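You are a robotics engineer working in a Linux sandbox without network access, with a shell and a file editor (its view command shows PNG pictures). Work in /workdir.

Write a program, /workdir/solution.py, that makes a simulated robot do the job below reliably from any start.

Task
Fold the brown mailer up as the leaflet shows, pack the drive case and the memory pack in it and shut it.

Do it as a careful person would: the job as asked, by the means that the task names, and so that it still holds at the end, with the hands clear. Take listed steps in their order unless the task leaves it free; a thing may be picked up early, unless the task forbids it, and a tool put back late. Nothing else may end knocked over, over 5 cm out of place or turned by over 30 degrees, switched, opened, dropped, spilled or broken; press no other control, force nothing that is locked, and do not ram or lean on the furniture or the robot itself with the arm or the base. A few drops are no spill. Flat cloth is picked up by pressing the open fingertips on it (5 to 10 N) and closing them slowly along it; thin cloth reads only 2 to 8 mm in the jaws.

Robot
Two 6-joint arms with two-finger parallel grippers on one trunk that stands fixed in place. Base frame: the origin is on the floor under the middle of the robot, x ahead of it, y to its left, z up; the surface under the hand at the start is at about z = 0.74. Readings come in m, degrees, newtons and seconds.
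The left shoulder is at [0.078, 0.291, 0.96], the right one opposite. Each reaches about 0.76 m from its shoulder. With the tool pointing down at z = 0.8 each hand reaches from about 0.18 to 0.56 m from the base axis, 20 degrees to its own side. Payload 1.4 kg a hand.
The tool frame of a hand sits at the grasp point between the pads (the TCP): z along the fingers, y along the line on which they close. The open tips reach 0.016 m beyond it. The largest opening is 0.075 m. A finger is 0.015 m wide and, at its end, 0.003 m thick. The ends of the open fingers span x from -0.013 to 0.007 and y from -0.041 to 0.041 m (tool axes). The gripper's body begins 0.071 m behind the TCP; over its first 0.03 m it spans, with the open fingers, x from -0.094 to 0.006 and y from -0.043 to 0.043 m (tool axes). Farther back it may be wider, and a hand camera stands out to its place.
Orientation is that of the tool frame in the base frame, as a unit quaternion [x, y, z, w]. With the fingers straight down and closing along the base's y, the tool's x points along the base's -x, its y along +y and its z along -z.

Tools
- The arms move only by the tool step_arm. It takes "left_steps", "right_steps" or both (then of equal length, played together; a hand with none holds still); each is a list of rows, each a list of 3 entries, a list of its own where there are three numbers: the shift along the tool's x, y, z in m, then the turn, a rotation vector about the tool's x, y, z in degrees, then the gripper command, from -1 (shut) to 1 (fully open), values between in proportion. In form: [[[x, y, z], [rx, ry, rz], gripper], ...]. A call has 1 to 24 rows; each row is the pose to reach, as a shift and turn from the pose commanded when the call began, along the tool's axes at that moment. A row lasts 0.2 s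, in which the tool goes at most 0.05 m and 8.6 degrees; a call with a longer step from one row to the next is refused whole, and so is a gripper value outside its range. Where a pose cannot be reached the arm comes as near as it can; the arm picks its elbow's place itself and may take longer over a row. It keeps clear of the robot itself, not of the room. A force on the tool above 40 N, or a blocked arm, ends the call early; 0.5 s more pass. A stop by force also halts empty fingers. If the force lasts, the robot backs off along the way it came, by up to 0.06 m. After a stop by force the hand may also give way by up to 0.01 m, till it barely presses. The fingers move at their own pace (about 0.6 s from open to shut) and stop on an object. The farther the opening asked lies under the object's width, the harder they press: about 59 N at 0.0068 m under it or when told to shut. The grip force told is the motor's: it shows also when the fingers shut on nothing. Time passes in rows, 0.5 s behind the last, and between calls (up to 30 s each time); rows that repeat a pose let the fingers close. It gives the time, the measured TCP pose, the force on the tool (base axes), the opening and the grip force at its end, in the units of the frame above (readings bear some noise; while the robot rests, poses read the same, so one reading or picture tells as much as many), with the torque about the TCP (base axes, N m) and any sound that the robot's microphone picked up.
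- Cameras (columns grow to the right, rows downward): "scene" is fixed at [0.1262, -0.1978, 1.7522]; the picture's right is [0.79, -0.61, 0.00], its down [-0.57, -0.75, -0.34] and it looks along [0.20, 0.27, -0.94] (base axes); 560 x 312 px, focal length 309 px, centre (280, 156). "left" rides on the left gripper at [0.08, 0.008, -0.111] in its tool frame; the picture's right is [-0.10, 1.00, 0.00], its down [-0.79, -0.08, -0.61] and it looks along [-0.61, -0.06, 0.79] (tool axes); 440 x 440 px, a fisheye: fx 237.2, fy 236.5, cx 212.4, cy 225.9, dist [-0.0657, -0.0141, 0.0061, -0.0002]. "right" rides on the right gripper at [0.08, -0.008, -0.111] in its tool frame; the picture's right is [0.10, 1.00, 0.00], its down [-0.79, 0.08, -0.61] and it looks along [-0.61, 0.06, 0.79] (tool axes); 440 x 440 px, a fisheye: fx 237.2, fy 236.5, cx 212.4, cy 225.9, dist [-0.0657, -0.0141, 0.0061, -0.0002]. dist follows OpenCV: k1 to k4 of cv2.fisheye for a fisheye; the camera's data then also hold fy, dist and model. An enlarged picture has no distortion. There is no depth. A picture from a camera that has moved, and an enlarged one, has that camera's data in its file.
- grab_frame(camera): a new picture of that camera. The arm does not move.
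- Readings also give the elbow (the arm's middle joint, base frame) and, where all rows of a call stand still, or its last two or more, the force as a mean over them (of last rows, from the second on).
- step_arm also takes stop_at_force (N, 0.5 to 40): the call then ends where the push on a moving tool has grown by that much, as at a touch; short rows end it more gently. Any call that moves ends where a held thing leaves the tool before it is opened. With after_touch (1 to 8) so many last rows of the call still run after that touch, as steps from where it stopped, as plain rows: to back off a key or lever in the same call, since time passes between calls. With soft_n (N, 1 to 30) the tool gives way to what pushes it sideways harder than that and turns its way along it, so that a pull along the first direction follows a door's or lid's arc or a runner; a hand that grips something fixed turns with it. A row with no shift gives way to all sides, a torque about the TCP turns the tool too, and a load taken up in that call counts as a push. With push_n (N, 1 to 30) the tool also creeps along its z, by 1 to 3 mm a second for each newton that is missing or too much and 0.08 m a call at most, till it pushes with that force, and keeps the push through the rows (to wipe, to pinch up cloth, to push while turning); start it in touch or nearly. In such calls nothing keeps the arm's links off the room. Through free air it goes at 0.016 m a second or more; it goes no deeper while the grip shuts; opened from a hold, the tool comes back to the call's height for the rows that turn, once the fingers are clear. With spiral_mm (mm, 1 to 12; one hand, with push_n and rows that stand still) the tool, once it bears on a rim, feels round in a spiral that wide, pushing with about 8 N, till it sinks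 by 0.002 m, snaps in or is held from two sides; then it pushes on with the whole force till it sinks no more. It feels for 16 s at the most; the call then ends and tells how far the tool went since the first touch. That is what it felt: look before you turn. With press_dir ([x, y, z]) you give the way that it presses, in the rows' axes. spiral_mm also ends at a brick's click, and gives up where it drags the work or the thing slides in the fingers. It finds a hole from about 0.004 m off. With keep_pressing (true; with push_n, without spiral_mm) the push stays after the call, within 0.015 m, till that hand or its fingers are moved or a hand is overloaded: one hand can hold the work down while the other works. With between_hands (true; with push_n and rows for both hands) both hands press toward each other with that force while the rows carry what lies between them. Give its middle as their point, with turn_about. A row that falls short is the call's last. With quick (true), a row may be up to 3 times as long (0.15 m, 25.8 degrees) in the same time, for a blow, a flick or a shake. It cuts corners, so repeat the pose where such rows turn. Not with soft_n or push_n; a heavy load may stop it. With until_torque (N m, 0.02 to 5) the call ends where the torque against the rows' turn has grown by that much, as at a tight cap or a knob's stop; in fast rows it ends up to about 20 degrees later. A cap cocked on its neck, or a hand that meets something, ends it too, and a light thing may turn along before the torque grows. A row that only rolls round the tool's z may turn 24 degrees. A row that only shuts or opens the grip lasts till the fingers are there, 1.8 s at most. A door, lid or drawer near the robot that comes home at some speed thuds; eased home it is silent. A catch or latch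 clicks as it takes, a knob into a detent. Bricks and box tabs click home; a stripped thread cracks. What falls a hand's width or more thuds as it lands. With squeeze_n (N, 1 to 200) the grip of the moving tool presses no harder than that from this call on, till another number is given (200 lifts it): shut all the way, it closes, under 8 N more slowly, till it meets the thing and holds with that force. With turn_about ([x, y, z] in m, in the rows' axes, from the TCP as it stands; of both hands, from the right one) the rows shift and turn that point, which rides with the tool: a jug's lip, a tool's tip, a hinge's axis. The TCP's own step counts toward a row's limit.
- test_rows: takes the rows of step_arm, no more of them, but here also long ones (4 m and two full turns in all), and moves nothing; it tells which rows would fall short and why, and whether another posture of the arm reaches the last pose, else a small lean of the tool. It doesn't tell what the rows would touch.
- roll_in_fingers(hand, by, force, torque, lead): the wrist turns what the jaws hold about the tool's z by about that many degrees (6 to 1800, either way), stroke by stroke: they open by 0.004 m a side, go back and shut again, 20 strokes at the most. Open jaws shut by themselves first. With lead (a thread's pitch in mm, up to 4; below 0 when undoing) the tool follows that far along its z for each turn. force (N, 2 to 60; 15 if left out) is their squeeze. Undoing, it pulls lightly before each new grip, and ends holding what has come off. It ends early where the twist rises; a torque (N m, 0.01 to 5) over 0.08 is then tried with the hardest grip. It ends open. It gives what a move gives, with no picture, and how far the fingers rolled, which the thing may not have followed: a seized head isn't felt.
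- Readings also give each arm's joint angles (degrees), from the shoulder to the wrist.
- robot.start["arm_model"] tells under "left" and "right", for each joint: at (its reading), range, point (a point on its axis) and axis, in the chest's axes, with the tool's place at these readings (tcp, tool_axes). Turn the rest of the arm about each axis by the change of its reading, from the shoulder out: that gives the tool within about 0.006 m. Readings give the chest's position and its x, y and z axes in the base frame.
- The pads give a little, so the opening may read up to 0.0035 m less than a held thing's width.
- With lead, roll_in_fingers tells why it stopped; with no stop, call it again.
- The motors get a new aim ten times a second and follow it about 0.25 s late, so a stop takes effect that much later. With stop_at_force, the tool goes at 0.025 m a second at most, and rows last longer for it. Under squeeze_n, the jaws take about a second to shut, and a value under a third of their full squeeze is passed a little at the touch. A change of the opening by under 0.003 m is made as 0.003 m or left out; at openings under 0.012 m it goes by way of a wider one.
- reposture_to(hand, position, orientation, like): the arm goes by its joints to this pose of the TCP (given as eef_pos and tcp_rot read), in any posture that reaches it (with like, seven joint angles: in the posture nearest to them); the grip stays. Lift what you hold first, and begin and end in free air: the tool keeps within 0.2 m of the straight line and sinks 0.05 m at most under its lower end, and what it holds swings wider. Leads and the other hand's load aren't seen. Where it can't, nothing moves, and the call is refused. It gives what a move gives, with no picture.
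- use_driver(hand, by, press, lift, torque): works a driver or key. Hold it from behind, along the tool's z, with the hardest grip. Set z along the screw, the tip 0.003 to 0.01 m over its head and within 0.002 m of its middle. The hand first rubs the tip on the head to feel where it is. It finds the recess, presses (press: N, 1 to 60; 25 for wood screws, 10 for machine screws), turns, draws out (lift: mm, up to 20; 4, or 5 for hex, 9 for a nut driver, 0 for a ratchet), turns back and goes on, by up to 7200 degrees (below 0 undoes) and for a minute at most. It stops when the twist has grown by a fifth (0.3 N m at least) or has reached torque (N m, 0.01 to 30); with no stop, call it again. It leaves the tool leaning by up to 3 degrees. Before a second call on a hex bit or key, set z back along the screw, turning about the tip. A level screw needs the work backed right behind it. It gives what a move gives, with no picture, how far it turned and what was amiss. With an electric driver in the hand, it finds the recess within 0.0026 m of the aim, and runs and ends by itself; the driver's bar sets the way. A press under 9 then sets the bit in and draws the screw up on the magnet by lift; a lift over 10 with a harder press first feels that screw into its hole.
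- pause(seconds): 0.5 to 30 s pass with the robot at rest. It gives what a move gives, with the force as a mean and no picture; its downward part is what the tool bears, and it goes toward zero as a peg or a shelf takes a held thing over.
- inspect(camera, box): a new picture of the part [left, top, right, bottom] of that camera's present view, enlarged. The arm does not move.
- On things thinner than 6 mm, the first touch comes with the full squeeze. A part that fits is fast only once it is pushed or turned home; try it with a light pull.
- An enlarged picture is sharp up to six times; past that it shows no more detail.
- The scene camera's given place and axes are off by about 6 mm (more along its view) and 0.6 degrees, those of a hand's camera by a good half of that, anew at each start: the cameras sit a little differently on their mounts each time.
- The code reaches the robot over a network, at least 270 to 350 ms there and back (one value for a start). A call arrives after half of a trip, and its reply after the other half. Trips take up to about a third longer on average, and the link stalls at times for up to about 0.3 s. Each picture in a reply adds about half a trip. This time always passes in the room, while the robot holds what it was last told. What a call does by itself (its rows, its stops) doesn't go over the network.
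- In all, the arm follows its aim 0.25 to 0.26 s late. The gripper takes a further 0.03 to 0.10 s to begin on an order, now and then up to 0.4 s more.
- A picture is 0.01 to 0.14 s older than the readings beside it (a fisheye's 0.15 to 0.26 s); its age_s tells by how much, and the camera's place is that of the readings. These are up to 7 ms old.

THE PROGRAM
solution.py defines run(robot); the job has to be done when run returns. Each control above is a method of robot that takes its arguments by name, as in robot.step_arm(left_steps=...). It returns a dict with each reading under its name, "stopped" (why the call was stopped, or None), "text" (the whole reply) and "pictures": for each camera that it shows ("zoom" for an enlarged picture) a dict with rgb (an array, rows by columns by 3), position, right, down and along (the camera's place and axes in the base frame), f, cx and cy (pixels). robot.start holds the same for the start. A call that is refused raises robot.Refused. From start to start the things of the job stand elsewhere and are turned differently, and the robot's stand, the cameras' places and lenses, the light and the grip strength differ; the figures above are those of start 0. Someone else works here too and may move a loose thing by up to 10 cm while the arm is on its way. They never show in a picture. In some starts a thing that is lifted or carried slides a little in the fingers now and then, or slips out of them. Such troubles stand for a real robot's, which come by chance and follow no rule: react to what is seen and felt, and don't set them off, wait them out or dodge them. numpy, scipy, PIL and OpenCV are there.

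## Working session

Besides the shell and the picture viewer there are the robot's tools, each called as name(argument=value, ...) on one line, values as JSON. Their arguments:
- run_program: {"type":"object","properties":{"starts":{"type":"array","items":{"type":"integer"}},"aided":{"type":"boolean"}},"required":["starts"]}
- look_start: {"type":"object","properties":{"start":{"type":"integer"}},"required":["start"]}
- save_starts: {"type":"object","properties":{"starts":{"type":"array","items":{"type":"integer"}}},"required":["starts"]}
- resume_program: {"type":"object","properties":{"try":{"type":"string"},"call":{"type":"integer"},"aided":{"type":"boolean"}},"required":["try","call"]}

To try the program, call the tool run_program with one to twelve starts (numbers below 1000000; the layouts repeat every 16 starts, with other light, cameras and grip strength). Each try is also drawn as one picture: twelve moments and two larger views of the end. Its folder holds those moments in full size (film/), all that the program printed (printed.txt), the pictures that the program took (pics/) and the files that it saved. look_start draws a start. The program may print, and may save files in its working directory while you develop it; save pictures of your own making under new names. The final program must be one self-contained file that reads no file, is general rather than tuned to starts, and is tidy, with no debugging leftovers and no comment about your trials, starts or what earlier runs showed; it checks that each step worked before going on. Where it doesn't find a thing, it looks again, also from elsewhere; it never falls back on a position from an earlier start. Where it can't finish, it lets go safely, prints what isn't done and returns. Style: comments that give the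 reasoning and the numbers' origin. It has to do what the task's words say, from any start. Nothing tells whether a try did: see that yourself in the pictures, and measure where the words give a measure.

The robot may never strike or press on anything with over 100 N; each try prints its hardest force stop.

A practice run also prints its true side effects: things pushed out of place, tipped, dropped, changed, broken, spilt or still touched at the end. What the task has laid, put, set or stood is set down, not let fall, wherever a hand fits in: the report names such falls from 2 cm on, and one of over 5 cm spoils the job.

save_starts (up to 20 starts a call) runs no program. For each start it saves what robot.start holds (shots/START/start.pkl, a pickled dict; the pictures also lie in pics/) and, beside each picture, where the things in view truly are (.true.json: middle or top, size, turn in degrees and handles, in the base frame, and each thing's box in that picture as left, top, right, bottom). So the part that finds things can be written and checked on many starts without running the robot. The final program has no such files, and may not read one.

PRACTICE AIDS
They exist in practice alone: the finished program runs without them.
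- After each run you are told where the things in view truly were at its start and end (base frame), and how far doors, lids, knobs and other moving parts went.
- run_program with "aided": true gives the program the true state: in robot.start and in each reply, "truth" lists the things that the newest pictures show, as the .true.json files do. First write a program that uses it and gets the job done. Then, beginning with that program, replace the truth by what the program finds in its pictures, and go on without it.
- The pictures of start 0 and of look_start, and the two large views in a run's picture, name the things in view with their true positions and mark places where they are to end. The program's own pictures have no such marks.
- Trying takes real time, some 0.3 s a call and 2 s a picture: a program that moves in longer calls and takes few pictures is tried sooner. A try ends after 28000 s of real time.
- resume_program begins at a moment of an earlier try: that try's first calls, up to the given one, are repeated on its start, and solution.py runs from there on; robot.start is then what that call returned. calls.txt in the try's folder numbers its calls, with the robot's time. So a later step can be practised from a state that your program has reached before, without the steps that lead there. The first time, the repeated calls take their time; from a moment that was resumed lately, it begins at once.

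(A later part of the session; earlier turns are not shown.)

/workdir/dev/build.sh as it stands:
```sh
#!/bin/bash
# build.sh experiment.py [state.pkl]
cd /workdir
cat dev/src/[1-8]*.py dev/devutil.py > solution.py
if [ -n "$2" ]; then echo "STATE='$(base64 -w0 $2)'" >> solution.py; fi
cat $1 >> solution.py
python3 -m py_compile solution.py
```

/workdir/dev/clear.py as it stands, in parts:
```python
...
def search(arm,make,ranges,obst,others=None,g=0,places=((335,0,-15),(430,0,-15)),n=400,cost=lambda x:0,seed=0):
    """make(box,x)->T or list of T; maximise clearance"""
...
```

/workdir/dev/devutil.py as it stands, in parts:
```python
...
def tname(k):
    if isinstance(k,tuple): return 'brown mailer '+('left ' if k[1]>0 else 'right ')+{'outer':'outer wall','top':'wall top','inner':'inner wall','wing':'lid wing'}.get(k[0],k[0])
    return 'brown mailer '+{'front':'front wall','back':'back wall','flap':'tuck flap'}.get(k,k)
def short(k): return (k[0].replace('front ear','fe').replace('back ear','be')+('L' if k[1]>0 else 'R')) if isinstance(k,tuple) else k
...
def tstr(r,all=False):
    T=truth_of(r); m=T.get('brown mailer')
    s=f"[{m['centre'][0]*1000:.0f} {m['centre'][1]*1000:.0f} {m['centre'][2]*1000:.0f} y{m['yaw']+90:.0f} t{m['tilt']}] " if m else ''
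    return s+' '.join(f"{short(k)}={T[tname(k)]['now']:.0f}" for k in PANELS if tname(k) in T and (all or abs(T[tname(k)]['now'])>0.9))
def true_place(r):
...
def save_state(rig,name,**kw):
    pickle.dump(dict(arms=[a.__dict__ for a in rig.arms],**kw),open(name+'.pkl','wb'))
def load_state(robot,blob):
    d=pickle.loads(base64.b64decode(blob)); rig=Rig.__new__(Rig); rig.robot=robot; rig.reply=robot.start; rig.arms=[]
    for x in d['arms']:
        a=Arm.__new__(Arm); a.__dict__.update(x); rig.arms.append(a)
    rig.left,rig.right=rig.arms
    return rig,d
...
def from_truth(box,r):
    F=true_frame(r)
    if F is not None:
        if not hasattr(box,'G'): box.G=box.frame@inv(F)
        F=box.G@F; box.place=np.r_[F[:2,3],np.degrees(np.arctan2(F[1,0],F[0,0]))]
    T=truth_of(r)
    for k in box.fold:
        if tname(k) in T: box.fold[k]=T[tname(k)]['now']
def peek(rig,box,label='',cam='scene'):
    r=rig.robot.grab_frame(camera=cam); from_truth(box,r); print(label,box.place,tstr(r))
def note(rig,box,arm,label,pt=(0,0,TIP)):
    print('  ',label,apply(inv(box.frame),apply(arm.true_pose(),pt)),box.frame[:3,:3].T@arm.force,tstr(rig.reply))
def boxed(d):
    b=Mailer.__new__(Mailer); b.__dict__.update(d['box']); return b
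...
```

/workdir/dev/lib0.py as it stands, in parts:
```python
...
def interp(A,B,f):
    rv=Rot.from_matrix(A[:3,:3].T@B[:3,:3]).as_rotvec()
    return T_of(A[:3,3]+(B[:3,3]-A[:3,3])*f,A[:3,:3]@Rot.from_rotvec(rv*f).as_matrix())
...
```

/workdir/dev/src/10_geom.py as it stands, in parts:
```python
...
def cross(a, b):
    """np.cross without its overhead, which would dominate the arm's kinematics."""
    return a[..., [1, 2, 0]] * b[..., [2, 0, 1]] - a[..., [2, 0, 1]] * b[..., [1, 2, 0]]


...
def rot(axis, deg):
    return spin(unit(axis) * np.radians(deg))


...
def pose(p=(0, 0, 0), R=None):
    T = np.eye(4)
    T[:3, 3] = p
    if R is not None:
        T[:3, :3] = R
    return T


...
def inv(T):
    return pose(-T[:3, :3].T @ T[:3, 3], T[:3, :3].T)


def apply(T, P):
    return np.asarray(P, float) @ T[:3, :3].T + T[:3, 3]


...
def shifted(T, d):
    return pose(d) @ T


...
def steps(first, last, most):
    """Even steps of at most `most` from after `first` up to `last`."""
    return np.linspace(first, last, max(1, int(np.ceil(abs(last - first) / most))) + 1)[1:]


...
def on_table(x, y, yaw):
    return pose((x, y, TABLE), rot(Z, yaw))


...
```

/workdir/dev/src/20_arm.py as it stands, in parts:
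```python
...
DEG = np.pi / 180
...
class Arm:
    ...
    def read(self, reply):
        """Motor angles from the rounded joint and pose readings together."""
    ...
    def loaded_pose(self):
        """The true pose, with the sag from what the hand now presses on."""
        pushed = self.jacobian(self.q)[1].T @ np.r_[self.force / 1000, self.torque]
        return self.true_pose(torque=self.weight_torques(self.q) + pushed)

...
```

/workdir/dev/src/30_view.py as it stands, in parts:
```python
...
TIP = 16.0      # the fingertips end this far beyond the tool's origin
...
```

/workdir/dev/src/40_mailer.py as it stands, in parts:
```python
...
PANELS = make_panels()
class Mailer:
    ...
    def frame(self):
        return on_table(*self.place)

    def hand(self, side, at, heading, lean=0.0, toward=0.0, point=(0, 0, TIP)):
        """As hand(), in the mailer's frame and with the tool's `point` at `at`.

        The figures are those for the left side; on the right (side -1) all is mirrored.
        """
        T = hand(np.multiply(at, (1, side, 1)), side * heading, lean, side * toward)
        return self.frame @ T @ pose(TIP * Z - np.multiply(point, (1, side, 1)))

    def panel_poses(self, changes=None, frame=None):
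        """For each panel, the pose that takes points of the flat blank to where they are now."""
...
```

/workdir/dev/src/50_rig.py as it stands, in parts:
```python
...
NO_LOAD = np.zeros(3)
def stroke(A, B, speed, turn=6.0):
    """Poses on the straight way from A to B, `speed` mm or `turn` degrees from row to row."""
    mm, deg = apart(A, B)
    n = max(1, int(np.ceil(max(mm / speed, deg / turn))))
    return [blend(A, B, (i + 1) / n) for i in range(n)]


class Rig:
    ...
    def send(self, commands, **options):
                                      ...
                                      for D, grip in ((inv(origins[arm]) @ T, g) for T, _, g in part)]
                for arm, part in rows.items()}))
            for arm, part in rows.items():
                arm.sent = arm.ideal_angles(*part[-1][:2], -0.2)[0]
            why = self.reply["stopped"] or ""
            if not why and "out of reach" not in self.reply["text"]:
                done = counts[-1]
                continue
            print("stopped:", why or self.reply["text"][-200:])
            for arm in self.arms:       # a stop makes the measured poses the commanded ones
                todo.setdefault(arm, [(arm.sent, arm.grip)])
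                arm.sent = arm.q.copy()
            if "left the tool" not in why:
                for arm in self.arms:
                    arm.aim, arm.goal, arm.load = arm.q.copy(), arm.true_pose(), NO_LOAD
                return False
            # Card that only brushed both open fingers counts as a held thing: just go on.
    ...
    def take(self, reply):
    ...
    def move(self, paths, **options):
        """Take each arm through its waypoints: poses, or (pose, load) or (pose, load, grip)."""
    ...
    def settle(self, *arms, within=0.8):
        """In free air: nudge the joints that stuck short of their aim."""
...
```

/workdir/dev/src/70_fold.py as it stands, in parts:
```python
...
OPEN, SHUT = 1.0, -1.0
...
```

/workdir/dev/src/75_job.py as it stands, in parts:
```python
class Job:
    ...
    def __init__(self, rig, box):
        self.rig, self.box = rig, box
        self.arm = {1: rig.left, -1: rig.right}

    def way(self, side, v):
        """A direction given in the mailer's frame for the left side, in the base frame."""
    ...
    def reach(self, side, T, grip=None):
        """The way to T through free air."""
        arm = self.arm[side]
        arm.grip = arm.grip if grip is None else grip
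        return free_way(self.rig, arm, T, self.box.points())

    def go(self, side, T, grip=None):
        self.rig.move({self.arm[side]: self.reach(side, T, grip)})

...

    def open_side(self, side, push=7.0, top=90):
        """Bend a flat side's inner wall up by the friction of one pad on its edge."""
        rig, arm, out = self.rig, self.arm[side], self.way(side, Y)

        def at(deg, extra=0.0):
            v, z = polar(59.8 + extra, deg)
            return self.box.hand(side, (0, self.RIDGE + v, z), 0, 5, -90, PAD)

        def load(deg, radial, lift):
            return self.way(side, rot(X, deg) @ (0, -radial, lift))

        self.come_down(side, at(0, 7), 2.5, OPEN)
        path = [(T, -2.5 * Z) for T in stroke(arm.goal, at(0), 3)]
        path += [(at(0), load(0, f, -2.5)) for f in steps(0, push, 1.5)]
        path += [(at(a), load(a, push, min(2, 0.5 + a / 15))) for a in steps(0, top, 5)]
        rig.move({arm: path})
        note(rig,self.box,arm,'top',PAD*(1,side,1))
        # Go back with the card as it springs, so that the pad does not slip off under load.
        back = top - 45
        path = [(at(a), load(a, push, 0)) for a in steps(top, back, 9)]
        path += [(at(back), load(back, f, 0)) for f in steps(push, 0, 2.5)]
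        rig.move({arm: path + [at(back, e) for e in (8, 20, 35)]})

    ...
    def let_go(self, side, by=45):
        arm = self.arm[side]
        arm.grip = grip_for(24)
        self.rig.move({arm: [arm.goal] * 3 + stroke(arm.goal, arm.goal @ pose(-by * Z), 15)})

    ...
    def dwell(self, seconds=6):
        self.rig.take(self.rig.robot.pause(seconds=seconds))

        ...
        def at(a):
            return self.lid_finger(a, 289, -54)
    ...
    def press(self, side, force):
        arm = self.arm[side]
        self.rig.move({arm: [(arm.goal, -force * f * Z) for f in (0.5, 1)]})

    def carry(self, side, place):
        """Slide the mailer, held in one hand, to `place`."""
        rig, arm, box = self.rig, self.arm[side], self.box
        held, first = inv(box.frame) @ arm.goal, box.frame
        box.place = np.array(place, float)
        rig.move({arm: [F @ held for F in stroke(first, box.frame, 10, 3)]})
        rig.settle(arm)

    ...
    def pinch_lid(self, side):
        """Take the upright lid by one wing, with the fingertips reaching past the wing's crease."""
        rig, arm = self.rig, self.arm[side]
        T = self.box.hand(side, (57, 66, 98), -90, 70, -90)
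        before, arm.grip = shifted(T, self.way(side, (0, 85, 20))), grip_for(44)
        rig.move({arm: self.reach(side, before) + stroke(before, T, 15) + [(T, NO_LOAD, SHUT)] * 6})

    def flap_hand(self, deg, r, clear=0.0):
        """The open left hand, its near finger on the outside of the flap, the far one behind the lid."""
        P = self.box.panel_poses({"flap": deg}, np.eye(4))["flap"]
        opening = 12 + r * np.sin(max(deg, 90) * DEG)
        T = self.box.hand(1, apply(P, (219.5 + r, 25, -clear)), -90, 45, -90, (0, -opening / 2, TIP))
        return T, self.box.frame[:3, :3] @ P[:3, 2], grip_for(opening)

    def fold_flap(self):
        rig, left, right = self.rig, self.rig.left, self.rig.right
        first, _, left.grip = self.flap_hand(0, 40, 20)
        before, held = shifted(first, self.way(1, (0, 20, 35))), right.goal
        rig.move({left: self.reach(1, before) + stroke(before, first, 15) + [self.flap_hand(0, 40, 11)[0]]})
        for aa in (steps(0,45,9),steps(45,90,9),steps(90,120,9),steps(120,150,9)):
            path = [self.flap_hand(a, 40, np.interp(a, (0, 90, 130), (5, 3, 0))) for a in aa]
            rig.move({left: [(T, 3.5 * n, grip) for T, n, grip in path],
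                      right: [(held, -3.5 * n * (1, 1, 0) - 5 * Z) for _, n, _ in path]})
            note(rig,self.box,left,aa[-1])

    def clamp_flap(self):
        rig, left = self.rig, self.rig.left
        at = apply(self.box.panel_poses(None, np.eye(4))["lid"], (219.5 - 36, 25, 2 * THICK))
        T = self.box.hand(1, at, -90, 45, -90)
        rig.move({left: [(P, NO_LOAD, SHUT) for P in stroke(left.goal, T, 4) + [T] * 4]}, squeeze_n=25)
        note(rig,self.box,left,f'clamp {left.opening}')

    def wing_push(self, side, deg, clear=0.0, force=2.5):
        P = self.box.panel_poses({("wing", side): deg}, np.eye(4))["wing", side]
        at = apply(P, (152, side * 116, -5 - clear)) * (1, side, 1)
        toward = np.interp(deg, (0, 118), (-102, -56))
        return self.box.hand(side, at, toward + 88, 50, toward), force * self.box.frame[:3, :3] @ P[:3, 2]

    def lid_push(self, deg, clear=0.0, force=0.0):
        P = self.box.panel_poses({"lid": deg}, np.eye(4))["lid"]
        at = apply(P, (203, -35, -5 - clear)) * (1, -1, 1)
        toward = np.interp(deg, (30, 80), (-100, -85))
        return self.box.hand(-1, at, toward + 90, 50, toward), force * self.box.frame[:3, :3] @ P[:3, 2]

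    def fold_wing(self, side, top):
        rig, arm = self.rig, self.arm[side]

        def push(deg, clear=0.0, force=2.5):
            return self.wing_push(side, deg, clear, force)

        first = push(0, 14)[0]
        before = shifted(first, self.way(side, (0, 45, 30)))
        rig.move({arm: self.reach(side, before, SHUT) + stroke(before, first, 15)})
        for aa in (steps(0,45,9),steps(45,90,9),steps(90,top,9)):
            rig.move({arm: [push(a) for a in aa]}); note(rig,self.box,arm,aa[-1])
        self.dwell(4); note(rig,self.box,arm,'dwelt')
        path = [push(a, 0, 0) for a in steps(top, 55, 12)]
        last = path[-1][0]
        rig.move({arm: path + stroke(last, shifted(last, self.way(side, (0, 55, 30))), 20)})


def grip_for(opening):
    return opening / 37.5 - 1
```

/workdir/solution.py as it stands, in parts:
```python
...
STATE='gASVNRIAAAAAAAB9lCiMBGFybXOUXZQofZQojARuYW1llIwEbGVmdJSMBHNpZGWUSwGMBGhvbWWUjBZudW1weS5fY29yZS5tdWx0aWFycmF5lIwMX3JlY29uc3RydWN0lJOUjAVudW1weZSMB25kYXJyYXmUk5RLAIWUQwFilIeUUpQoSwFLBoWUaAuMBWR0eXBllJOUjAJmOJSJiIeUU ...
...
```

```bash
cd /workdir; python3 - <<'E'
s=open('dev/src/75_job.py').read()
s=s.replace('''    def open_side(self''','''    def took(self, side):
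        """Note how the mailer sits in the hand that has just shut on it."""
        arm = self.arm[side]
        arm.goal = arm.loaded_pose()
        self.holder, self.in_hand = arm, inv(arm.goal) @ self.box.frame

    def track(self):
        """The mailer's place goes with the hand that holds it."""
        if self.holder:
            T = self.holder.loaded_pose()
            F, grip = T @ self.in_hand, inv(self.in_hand)[:3, 3]
            yaw = np.arctan2(F[1, 0] - F[0, 1], F[0, 0] + F[1, 1]) / DEG
            self.box.place = np.r_[(T[:3, 3] - rot(Z, yaw) @ grip)[:2], yaw]

    def against(self, T, force):
        """The holding hand's waypoint that takes up a force of the other hand's tips at T."""
        arm, level = self.holder, force * (1, 1, 0)
        lever = (apply(T, TIP * Z) - apply(arm.goal, TIP * Z)) / 1000
        return arm.goal, np.r_[arm.load[2] * Z - 0.7 * level, -0.7 * cross(lever, level) * Z]

    def push(self, arm, path):
        """Move through (pose, force, grip) waypoints while the holding hand braces."""
        paths = {arm: path}
        if self.holder:
            paths[self.holder] = [self.against(T, force) for T, force, _ in path]
        self.rig.move(paths)
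        self.track()

    def bend(self, arm, at, first, last, force, most, lead=20):
        """Push a panel round its crease; at(angle) gives the pose, the way to push and the grip.

        The arm is as soft as the card, so the command stays just ahead of the angle that the
        hand has truly reached, and the force grows as long as the hand trails.
        Returns the angle reached and the force that took.
        """
        reached = aim = first
        for _ in range(int(abs(last - first) / lead) + 12):
            goal = min(last, max(aim, reached + lead))
            self.push(arm, [(T, force * way, grip) for T, way, grip in map(at, steps(aim, goal, 8))])
            aim, now = goal, arm.loaded_pose()
            tips = [apply(at(a)[0], TIP * Z) for a in (aim, aim - 10)]
            way = at(aim - 5)[1]
            lag = (tips[0] - apply(now, TIP * Z)) @ way
            reached = aim - 10 * lag / ((tips[0] - tips[1]) @ way)
            note(self.rig,self.box,arm,f'{aim:.0f} {reached:.0f} F{force:.1f}')
            if reached > last - 4 or (force >= most and (aim == last or aim - reached > lead)):
                break
            force = np.clip(force + np.clip(0.25 * lag, -1, 1.2), 0, most)
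        return reached, force

    def open_side(self''')
s=s.replace('''        self.arm = {1: rig.left, -1: rig.right}
''','''        self.arm = {1: rig.left, -1: rig.right}
        self.holder = self.in_hand = None
''')
a=s.index('    def fold_flap('); b=s.index('    def clamp_flap(')
s=s[:a]+'''    def fold_flap(self):
        rig, left = self.rig, self.rig.left
        first, _, left.grip = self.flap_hand(0, 41, 20)
        before = shifted(first, self.way(1, (0, 20, 35)))
        rig.move({left: self.reach(1, before) + stroke(before, first, 15) + [self.flap_hand(0, 41, 11)[0]]})
        return self.bend(left, lambda a: self.flap_hand(a, 41, np.interp(a, (0, 90, 130), (5, 3, 0))), 0, 150, 4, 10)

'''+s[b:]
s=s.replace('''        opening = 12 + r * np.sin(max(deg, 90) * DEG)''','''        opening = 54''')
s=s.replace('''    def wing_push(self, side, deg, clear=0.0, force=2.5):''','''    def wing_push(self, side, deg, clear=0.0):''')
s=s.replace('''apply(P, (152, side * 116, -5 - clear))''','''apply(P, (157, side * 121, -5 - clear))''')
s=s.replace('''return self.box.hand(side, at, toward + 88, 50, toward), force * self.box.frame[:3, :3] @ P[:3, 2]''','''return self.box.hand(side, at, toward + 88, 50, toward), self.box.frame[:3, :3] @ P[:3, 2], SHUT''')
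a=s.index('    def fold_wing('); b=s.index('def grip_for')
s=s[:a]+'''    def fold_wing(self, side, top):
        rig, arm = self.rig, self.arm[side]
        first = self.wing_push(side, 0, 14)[0]
        before = shifted(first, self.way(side, (0, 45, 30)))
        rig.move({arm: self.reach(side, before, SHUT) + stroke(before, first, 15)})
        self.bend(arm, lambda a: self.wing_push(side, a), 0, top, 3, 8)
        self.dwell(4); note(rig,self.box,arm,'dwelt')
        path = [self.wing_push(side, a)[0] for a in steps(top, 55, 12)]
        path += stroke(path[-1], shifted(path[-1], self.way(side, (0, 55, 30))), 20)
        self.push(arm, [(T, NO_LOAD, SHUT) for T in path])


'''+s[b:]
s=s.replace('''        held, first = inv(box.frame) @ arm.goal, box.frame
        box.place = np.array(place, float)
        rig.move({arm: [F @ held for F in stroke(first, box.frame, 10, 3)]})
        rig.settle(arm)''','''        rig.move({arm: [F @ inv(self.in_hand) for F in stroke(box.frame, on_table(*place), 10, 3)]})
        self.track()''')
open('dev/src/75_job.py','w').write(s)
s=open('dev/devutil.py').read()
s=s.replace('''def peek(rig,box,label='',cam='scene'):
    r=rig.robot.grab_frame(camera=cam); from_truth(box,r); print(label,box.place,tstr(r))''','''def peek(rig,box,label='',cam='scene'):
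    r=rig.robot.grab_frame(camera=cam); was=box.place.copy(); from_truth(box,r); print(label,box.place,'err',was-box.place,tstr(r))''')
s=s.replace('''    return s+' '.join(f"{short(k)}={T[tname(k)]['now']:.0f}" for k in PANELS if tname(k) in T and (all or abs(T[tname(k)]['now'])>0.9))''','''    new=[k for k in PANELS if tname(k) in T and (all or abs(T[tname(k)]['now']-SEEN.get(k,0))>0.9)]
    SEEN.update({k:T[tname(k)]['now'] for k in new})
    return s+' '.join(f"{short(k)}={SEEN[k]:.0f}" for k in new)
SEEN={}''')
open('dev/devutil.py','w').write(s)
s=open('dev/src/50_rig.py').read()
s=s.replace('''print("stopped:", why or self.reply["text"][-200:])''','''print("stopped:", why or re.search(".*out of reach.*", self.reply["text"])[0])''')
open('dev/src/50_rig.py','w').write(s)
E
cat > dev/e31.py <<'E'
def run(robot):
    rig,d=load_state(robot,STATE); L,R=rig.arms; box=boxed(d); J=Job(rig,box); rig.take(robot.start)
    J.let_go(1,70); J.took(-1)
    J.carry(-1,(400,0,0)); J.press(-1,8); peek(rig,box,'carried')
    save_state(rig,'s7',box=box.__dict__)
    J.fold_wing(1,115); peek(rig,box,'wing')
    J.press(-1,0); J.track(); J.let_go(-1,70); J.holder=None; peek(rig,box,'free')
    J.pinch_lid(-1); peek(rig,box,f'lid {R.opening}'); J.took(-1); J.press(-1,6)
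    if J.fold_flap()[0]<140: return
    peek(rig,box,'flap')
    T=R.goal; R.grip=grip_for(20); rig.move({R:[T]*3+stroke(T,shifted(T,J.way(-1,(0,90,20))),20)}); peek(rig,box,'R off')
    J.clamp_flap(); peek(rig,box,'clamped'); J.took(1); J.press(1,6)
    if L.opening<3: return
    save_state(rig,'s8',box=box.__dict__)
    J.fold_wing(-1,115); peek(rig,box,'wing')
    H=inv(box.panel_poses()['lid'])@L.goal
    rig.move({L:[(box.panel_poses({'lid':a})['lid']@H,-3*Z) for a in steps(0,48,4)]}); peek(rig,box,'leant')
    a0=box.fold['lid']; first=J.lid_push(a0,25)[0]
    if a0<35: return
    rig.move({R:J.reach(-1,first,SHUT)+[J.lid_push(a0,c)[0] for c in (18,10,4)]+[J.lid_push(a0,0,2)]})
    T=L.goal; L.grip=grip_for(40); rig.move({L:[T]*3+stroke(T,T@pose(-65*Z),15)},squeeze_n=200); peek(rig,box,'handed')
    J.go(1,box.hand(1,(-40,190,120),-60,30,-90))
    save_state(rig,'s9',box=box.__dict__)
    for a in steps(a0,92,8):
        rig.move({R:[J.lid_push(a-4,0,2.5),J.lid_push(a,0,2.5)]}); note(rig,box,R,a)
    for f in (5,8,12):
        rig.move({R:[J.lid_push(92,0,f)]*2}); note(rig,box,R,f)
    J.dwell(6)
    rig.move({R:[J.lid_push(92,0,f) for f in (8,4,0)]+[J.lid_push(a) for a in steps(92,45,6)]}); peek(rig,box,'free')
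    J.dwell(10); peek(rig,box,'later')
E
dev/build.sh dev/e31.py runs/054_start3/s6.pkl
```

```text
(no output)
```

resume_program(try="054_start3", call=184, aided=true)

```text
start 3: the program ran to its end; ended at 533 s after 46 calls; force stops 0; side effects: mailer lid is still touched; mailer flap is still touched; mailer left dust is still touched; picture: runs/056_start3/film.png
truly, at the start (base frame, m): brown mailer middle [0.383, -0.011, 0.741], turned -83.0 degrees; drive case middle [0.408, 0.301, 0.748], turned -161.0 degrees; brown mailer inside top [0.387, -0.011, 0.743], turned -83.0 degrees; memory pack middle [0.384, -0.375, 0.748], turned -52.0 degrees; brown mailer right inner wall middle [0.408, -0.201, 0.741], turned to 0.0 degrees (shut 90.0, open 0.0); brown mailer right wall top middle [0.404, -0.168, 0.741], turned to 0.0 degrees (shut 90.0, open 0.0); brown mailer right front ear middle [0.316, -0.135, 0.741], turned to -0.0 degrees (shut 90.0, open 0.0); brown mailer right outer wall middle [0.4, -0.134, 0.741], turned to -0.0 degrees (shut 90.0, open 0.0); brown mailer left front ear middle [0.286, 0.091, 0.741], turned to -0.0 degrees (shut 90.0, open 0.0); brown mailer right back ear middle [0.481, -0.113, 0.741], turned to 0.0 degrees (shut 90.0, open 0.0); brown mailer left outer wall middle [0.367, 0.112, 0.741], turned to -0.0 degrees (shut 90.0, open 0.0); brown mailer left wall top middle [0.363, 0.145, 0.741], turned to 0.0 degrees (shut 90.0, open 0.0); brown mailer left inner wall middle [0.358, 0.178, 0.741], turned to 0.0 degrees (shut 90.0, open 0.0); brown mailer front wall middle [0.3, -0.022, 0.741], turned to 0.0 degrees (shut 90.0, open 0.0); brown mailer back wall middle [0.467, 0.0, 0.741], turned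 to -0.0 degrees (shut 90.0, open 0.0); brown mailer left back ear middle [0.451, 0.112, 0.741], turned to 0.0 degrees (shut 90.0, open 0.0)
truly, at the end (base frame, m): brown mailer middle [0.452, -0.017, 0.758], turned -99.0 degrees; drive case middle [0.408, 0.301, 0.748], turned -161.0 degrees; brown mailer inside top [0.455, -0.018, 0.761], turned -99.0 degrees; brown mailer lid middle [0.445, -0.016, 0.867], turned to 29.0 degrees (shut 90.0, open 0.0); brown mailer tuck flap middle [0.424, -0.013, 0.881], turned to 172.0 degrees (shut 90.0, open 0.0); brown mailer left lid wing middle [0.46, 0.087, 0.866], turned to 2.2 degrees (shut 90.0, open 0.0); brown mailer left wall top middle [0.447, 0.075, 0.816], turned to 81.2 degrees (shut 90.0, open 0.0); brown mailer left inner wall middle [0.456, 0.07, 0.788], turned to 98.0 degrees (shut 90.0, open 0.0); brown mailer left outer wall middle [0.457, 0.076, 0.787], turned to 89.6 degrees (shut 90.0, open 0.0); brown mailer back wall middle [0.493, -0.024, 0.803], turned to 91.3 degrees (shut 90.0, open 0.0); brown mailer right lid wing middle [0.421, -0.113, 0.858], turned to 36.3 degrees (shut 90.0, open 0.0); brown mailer left front ear middle [0.429, 0.077, 0.776], turned to 89.5 degrees (shut 90.0, open 0.0); brown mailer front wall middle [0.392, -0.008, 0.771], turned to 90.5 degrees (shut 90.0, open 0.0); brown mailer right wall top middle [0.42, -0.104, 0.817], turned to 88.8 degrees (shut 90.0, open 0.0); brown mailer right outer wall middle [0.428, -0.108, 0.788], turned to 89.5 degrees (shut 90.0, open 0.0); brown mailer right inner wall middle [0.429, -0.101, 0.788], turned to 90.5 degrees (shut 90.0, open 0.0)
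truly, parts that move: brown mailer right inner wall turns from 90 (shut) to 0 (open) degrees: 0 at the start, 0 to 99.6 on the way, 90.5 at the end; brown mailer right wall top turns from 90 (shut) to 0 (open) degrees: 0 at the start, 0 to 88.8 on the way, 88.8 at the end; brown mailer right front ear turns from 90 (shut) to 0 (open) degrees: -0 at the start, -0 to 89.5 on the way, 89.5 at the end; brown mailer right outer wall turns from 90 (shut) to 0 (open) degrees: -0 at the start, -0 to 89.8 on the way, 89.5 at the end; brown mailer left front ear turns from 90 (shut) to 0 (open) degrees: -0 at the start, -0 to 89.9 on the way, 89.5 at the end; brown mailer right back ear turns from 90 (shut) to 0 (open) degrees: 0 at the start, 0 to 0 on the way, 0 at the end; brown mailer left outer wall turns from 90 (shut) to 0 (open) degrees: -0 at the start, -0 to 90.4 on the way, 89.6 at the end; brown mailer left wall top turns from 90 (shut) to 0 (open) degrees: 0 at the start, 0 to 81.4 on the way, 81.2 at the end
carried [403.7   1.7   0. ] err [-0.4  0.5  0.1] [414 0 743 y0 t1] front=91 back=89 feL=90 outerL=90 topL=81 innerL=98 wingL=1 feR=90 outerR=90 topR=81 innerR=100
   20 46 F3.0 [ 27.  123.3 100.3] [ 3.1 -0.7 -0.2] [417 -2 743 y-2 t1] 
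   66 77 F2.0 [ 17.2  97.5 104. ] [2.  0.8 1.1] [417 -2 743 y-2 t1] wingL=0
   97 103 F1.0 [ 18.2  79.3 104.4] [ 2.5  1.  -0.5] [414 -2 742 y-1 t0] 
   115 113 F0.0 [ 13.8  72.  102.3] [ 1.9  0.2 -0.6] [414 -2 742 y-1 t0] 
   dwelt [ 13.8  72.  102.3] [ 1.3  0.4 -0.7] [414 -2 742 y-1 t0] 
wing [403.9  -0.3  -1. ] err [-1.9 -0.2  0.1] [414 -2 742 y-1 t0] wingL=-1
free [403.9  -0.3  -1. ] err [-2.  -0.5  0.2] [414 -2 741 y-1 t0] innerR=98
lid 2.1 [405.7  -0.3  -1.2] err [-1.8 -0.1  0.2] [416 -2 741 y-1 t0] 
   20 18 F4.0 [ 72.   26.  202.4] [ 7.2 -0.1  0.5] [417 -4 742 y0 t0] lid=2 flap=13 wingR=2
   38 24 F4.3 [ 67.5  26.  202.3] [8.6 1.  3.5] [416 -4 742 y1 t0] flap=15
   44 28 F5.5 [ 65.   26.5 201.3] [6.9 0.  5.2] [416 -4 742 y1 t0] lid=4 flap=16
   48 39 F6.7 [ 58.5  26.  196.8] [ 6.7 -0.4  5.3] [416 -4 742 y1 t0] flap=28
   59 81 F7.9 [ 35.5  28.5 178.6] [ 4.  -0.8  4.1] [416 -4 742 y1 t0] flap=72
   101 133 F6.9 [ 31.2  38.  136.1] [-1.3  0.7  0.8] [417 -3 742 y-2 t0] back=90 lid=-0 flap=111 wingR=-0
   150 157 F5.9 [ 52.9  35.2 109.9] [-6.8  0.5 -1.6] [419 -2 742 y-3 t0] flap=142 wingR=-2
flap [408.7  -0.4  -2.7] err [-3.8  0.8  1.6] [419 -2 742 y-3 t0] 
R off [451.   -2.3  -5.9] err [-42.3   1.8   3.2] [461 -4 742 y-6 t0] lid=2 flap=116 wingL=1 wingR=1
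   clamp 49.3 [ 45.1  26.5 127. ] [-3.6  0.5  0. ] [466 -11 751 y-8 t3] lid=-1 flap=119
clamped [455.9  -9.5  -7.8] err [-4.8  7.3  1.9] [466 -11 751 y-8 t3] 
   20 28 F3.0 [  36.7 -130.9  101.3] [ 2.3  0.9 -0.8] [443 2 744 y-7 t3] flap=172
   48 43 F2.0 [  24.  -122.    96.5] [ 2.9 -3.4 -2.3] [442 5 744 y-7 t3] wingR=7
   63 48 F2.9 [  18.2 -118.6   96.9] [ 2.5 -7.  -0.8] [441 8 745 y-6 t3] wingR=14
   68 59 F4.1 [   9.1 -113.8   96.8] [ 3.  -7.7  0.2] [442 10 746 y-6 t5] lid=0 wingR=24
   79 90 F5.3 [-10.6 -95.   97.3] [ 0.4 -3.3 -3.2] [451 11 745 y-4 t4] wingR=56
   110 114 F4.3 [-15.2 -63.1  95.9] [-2.4 -2.1 -1.7] [460 4 744 y-2 t3] wingR=95
   dwelt [-15.2 -63.   95.9] [-2.2 -0.7 -2.1] [460 0 744 y-2 t2] wingR=99
wing [441.5   4.8  -3.9] err [14.  -0.4 -2.6] [452 3 741 y-4 t0] lid=-2 wingR=42
leant [441.8 -15.6  -8.6] err [-0.3 20.4  4.8] [452 -17 758 y-9 t18] lid=29 wingL=2 topR=89 wingR=38
```

```bash
cd /workdir && ls dev dev/src runs | head -150 && wc -l dev/src/*.py
```

```text
dev:
a1.py
a2.py
a3.py
bodyB.pkl
build.sh
cal.pkl
cal1.py
cal2.py
cal3.py
cal4.py
cal5.py
clear.py
devutil.py
e1.py
e10.py
e11.py
e12.py
e13.py
e14.py
e15.py
e16.py
e17.py
e18.py
e19.py
e2.py
e20.py
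e21.py
e22.py
e23.py
e24.py
e25.py
e26.py
e27.py
e28.py
e29.py
e3.py
e30.py
e31.py
e4.py
e5.py
e6.py
e7.py
e8.py
e9.py
edges.py
fit0.py
geo.py
last.sh
lib0.py
mont.py
off.py
outl.py
p1.py
p2.py
p3.py
p4.py
p5.py
p6.py
p7.py
p8.py
p9.py
pr.sh
rect1.py
rect2.py
src
tip0.py
tip1.py

dev/src:
10_geom.py
20_arm.py
30_view.py
40_mailer.py
50_rig.py
55_free.py
60_calib.py
70_fold.py
75_job.py

runs:
002_start12
003_start7
004_start12
005_start0
005_start12
005_start4
005_start7
006_start3
007_start1
008_start3
009_start3
010_start3
011_start3
012_start3
013_start3
014_start3
015_start3
016_start3
017_start3
018_start3
019_start3
020_start3
021_start3
022_start3
023_start3
024_start3
025_start3
026_start3
027_start3
028_start3
029_start3
030_start3
031_start3
032_start3
033_start3
034_start3
035_start3
036_start3
037_start3
038_start3
039_start3
040_start3
041_start3
042_start3
043_start3
044_start3
045_start3
046_start3
047_start3
048_start3
049_start3
050_start3
051_start3
052_start3
053_start3
054_start3
055_start3
056_start3
  126 dev/src/10_geom.py
  152 dev/src/20_arm.py
   90 dev/src/30_view.py
  198 dev/src/40_mailer.py
  135 dev/src/50_rig.py
   99 dev/src/55_free.py
   54 dev/src/60_calib.py
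   35 dev/src/70_fold.py
  430 dev/src/75_job.py
 1319 total
```

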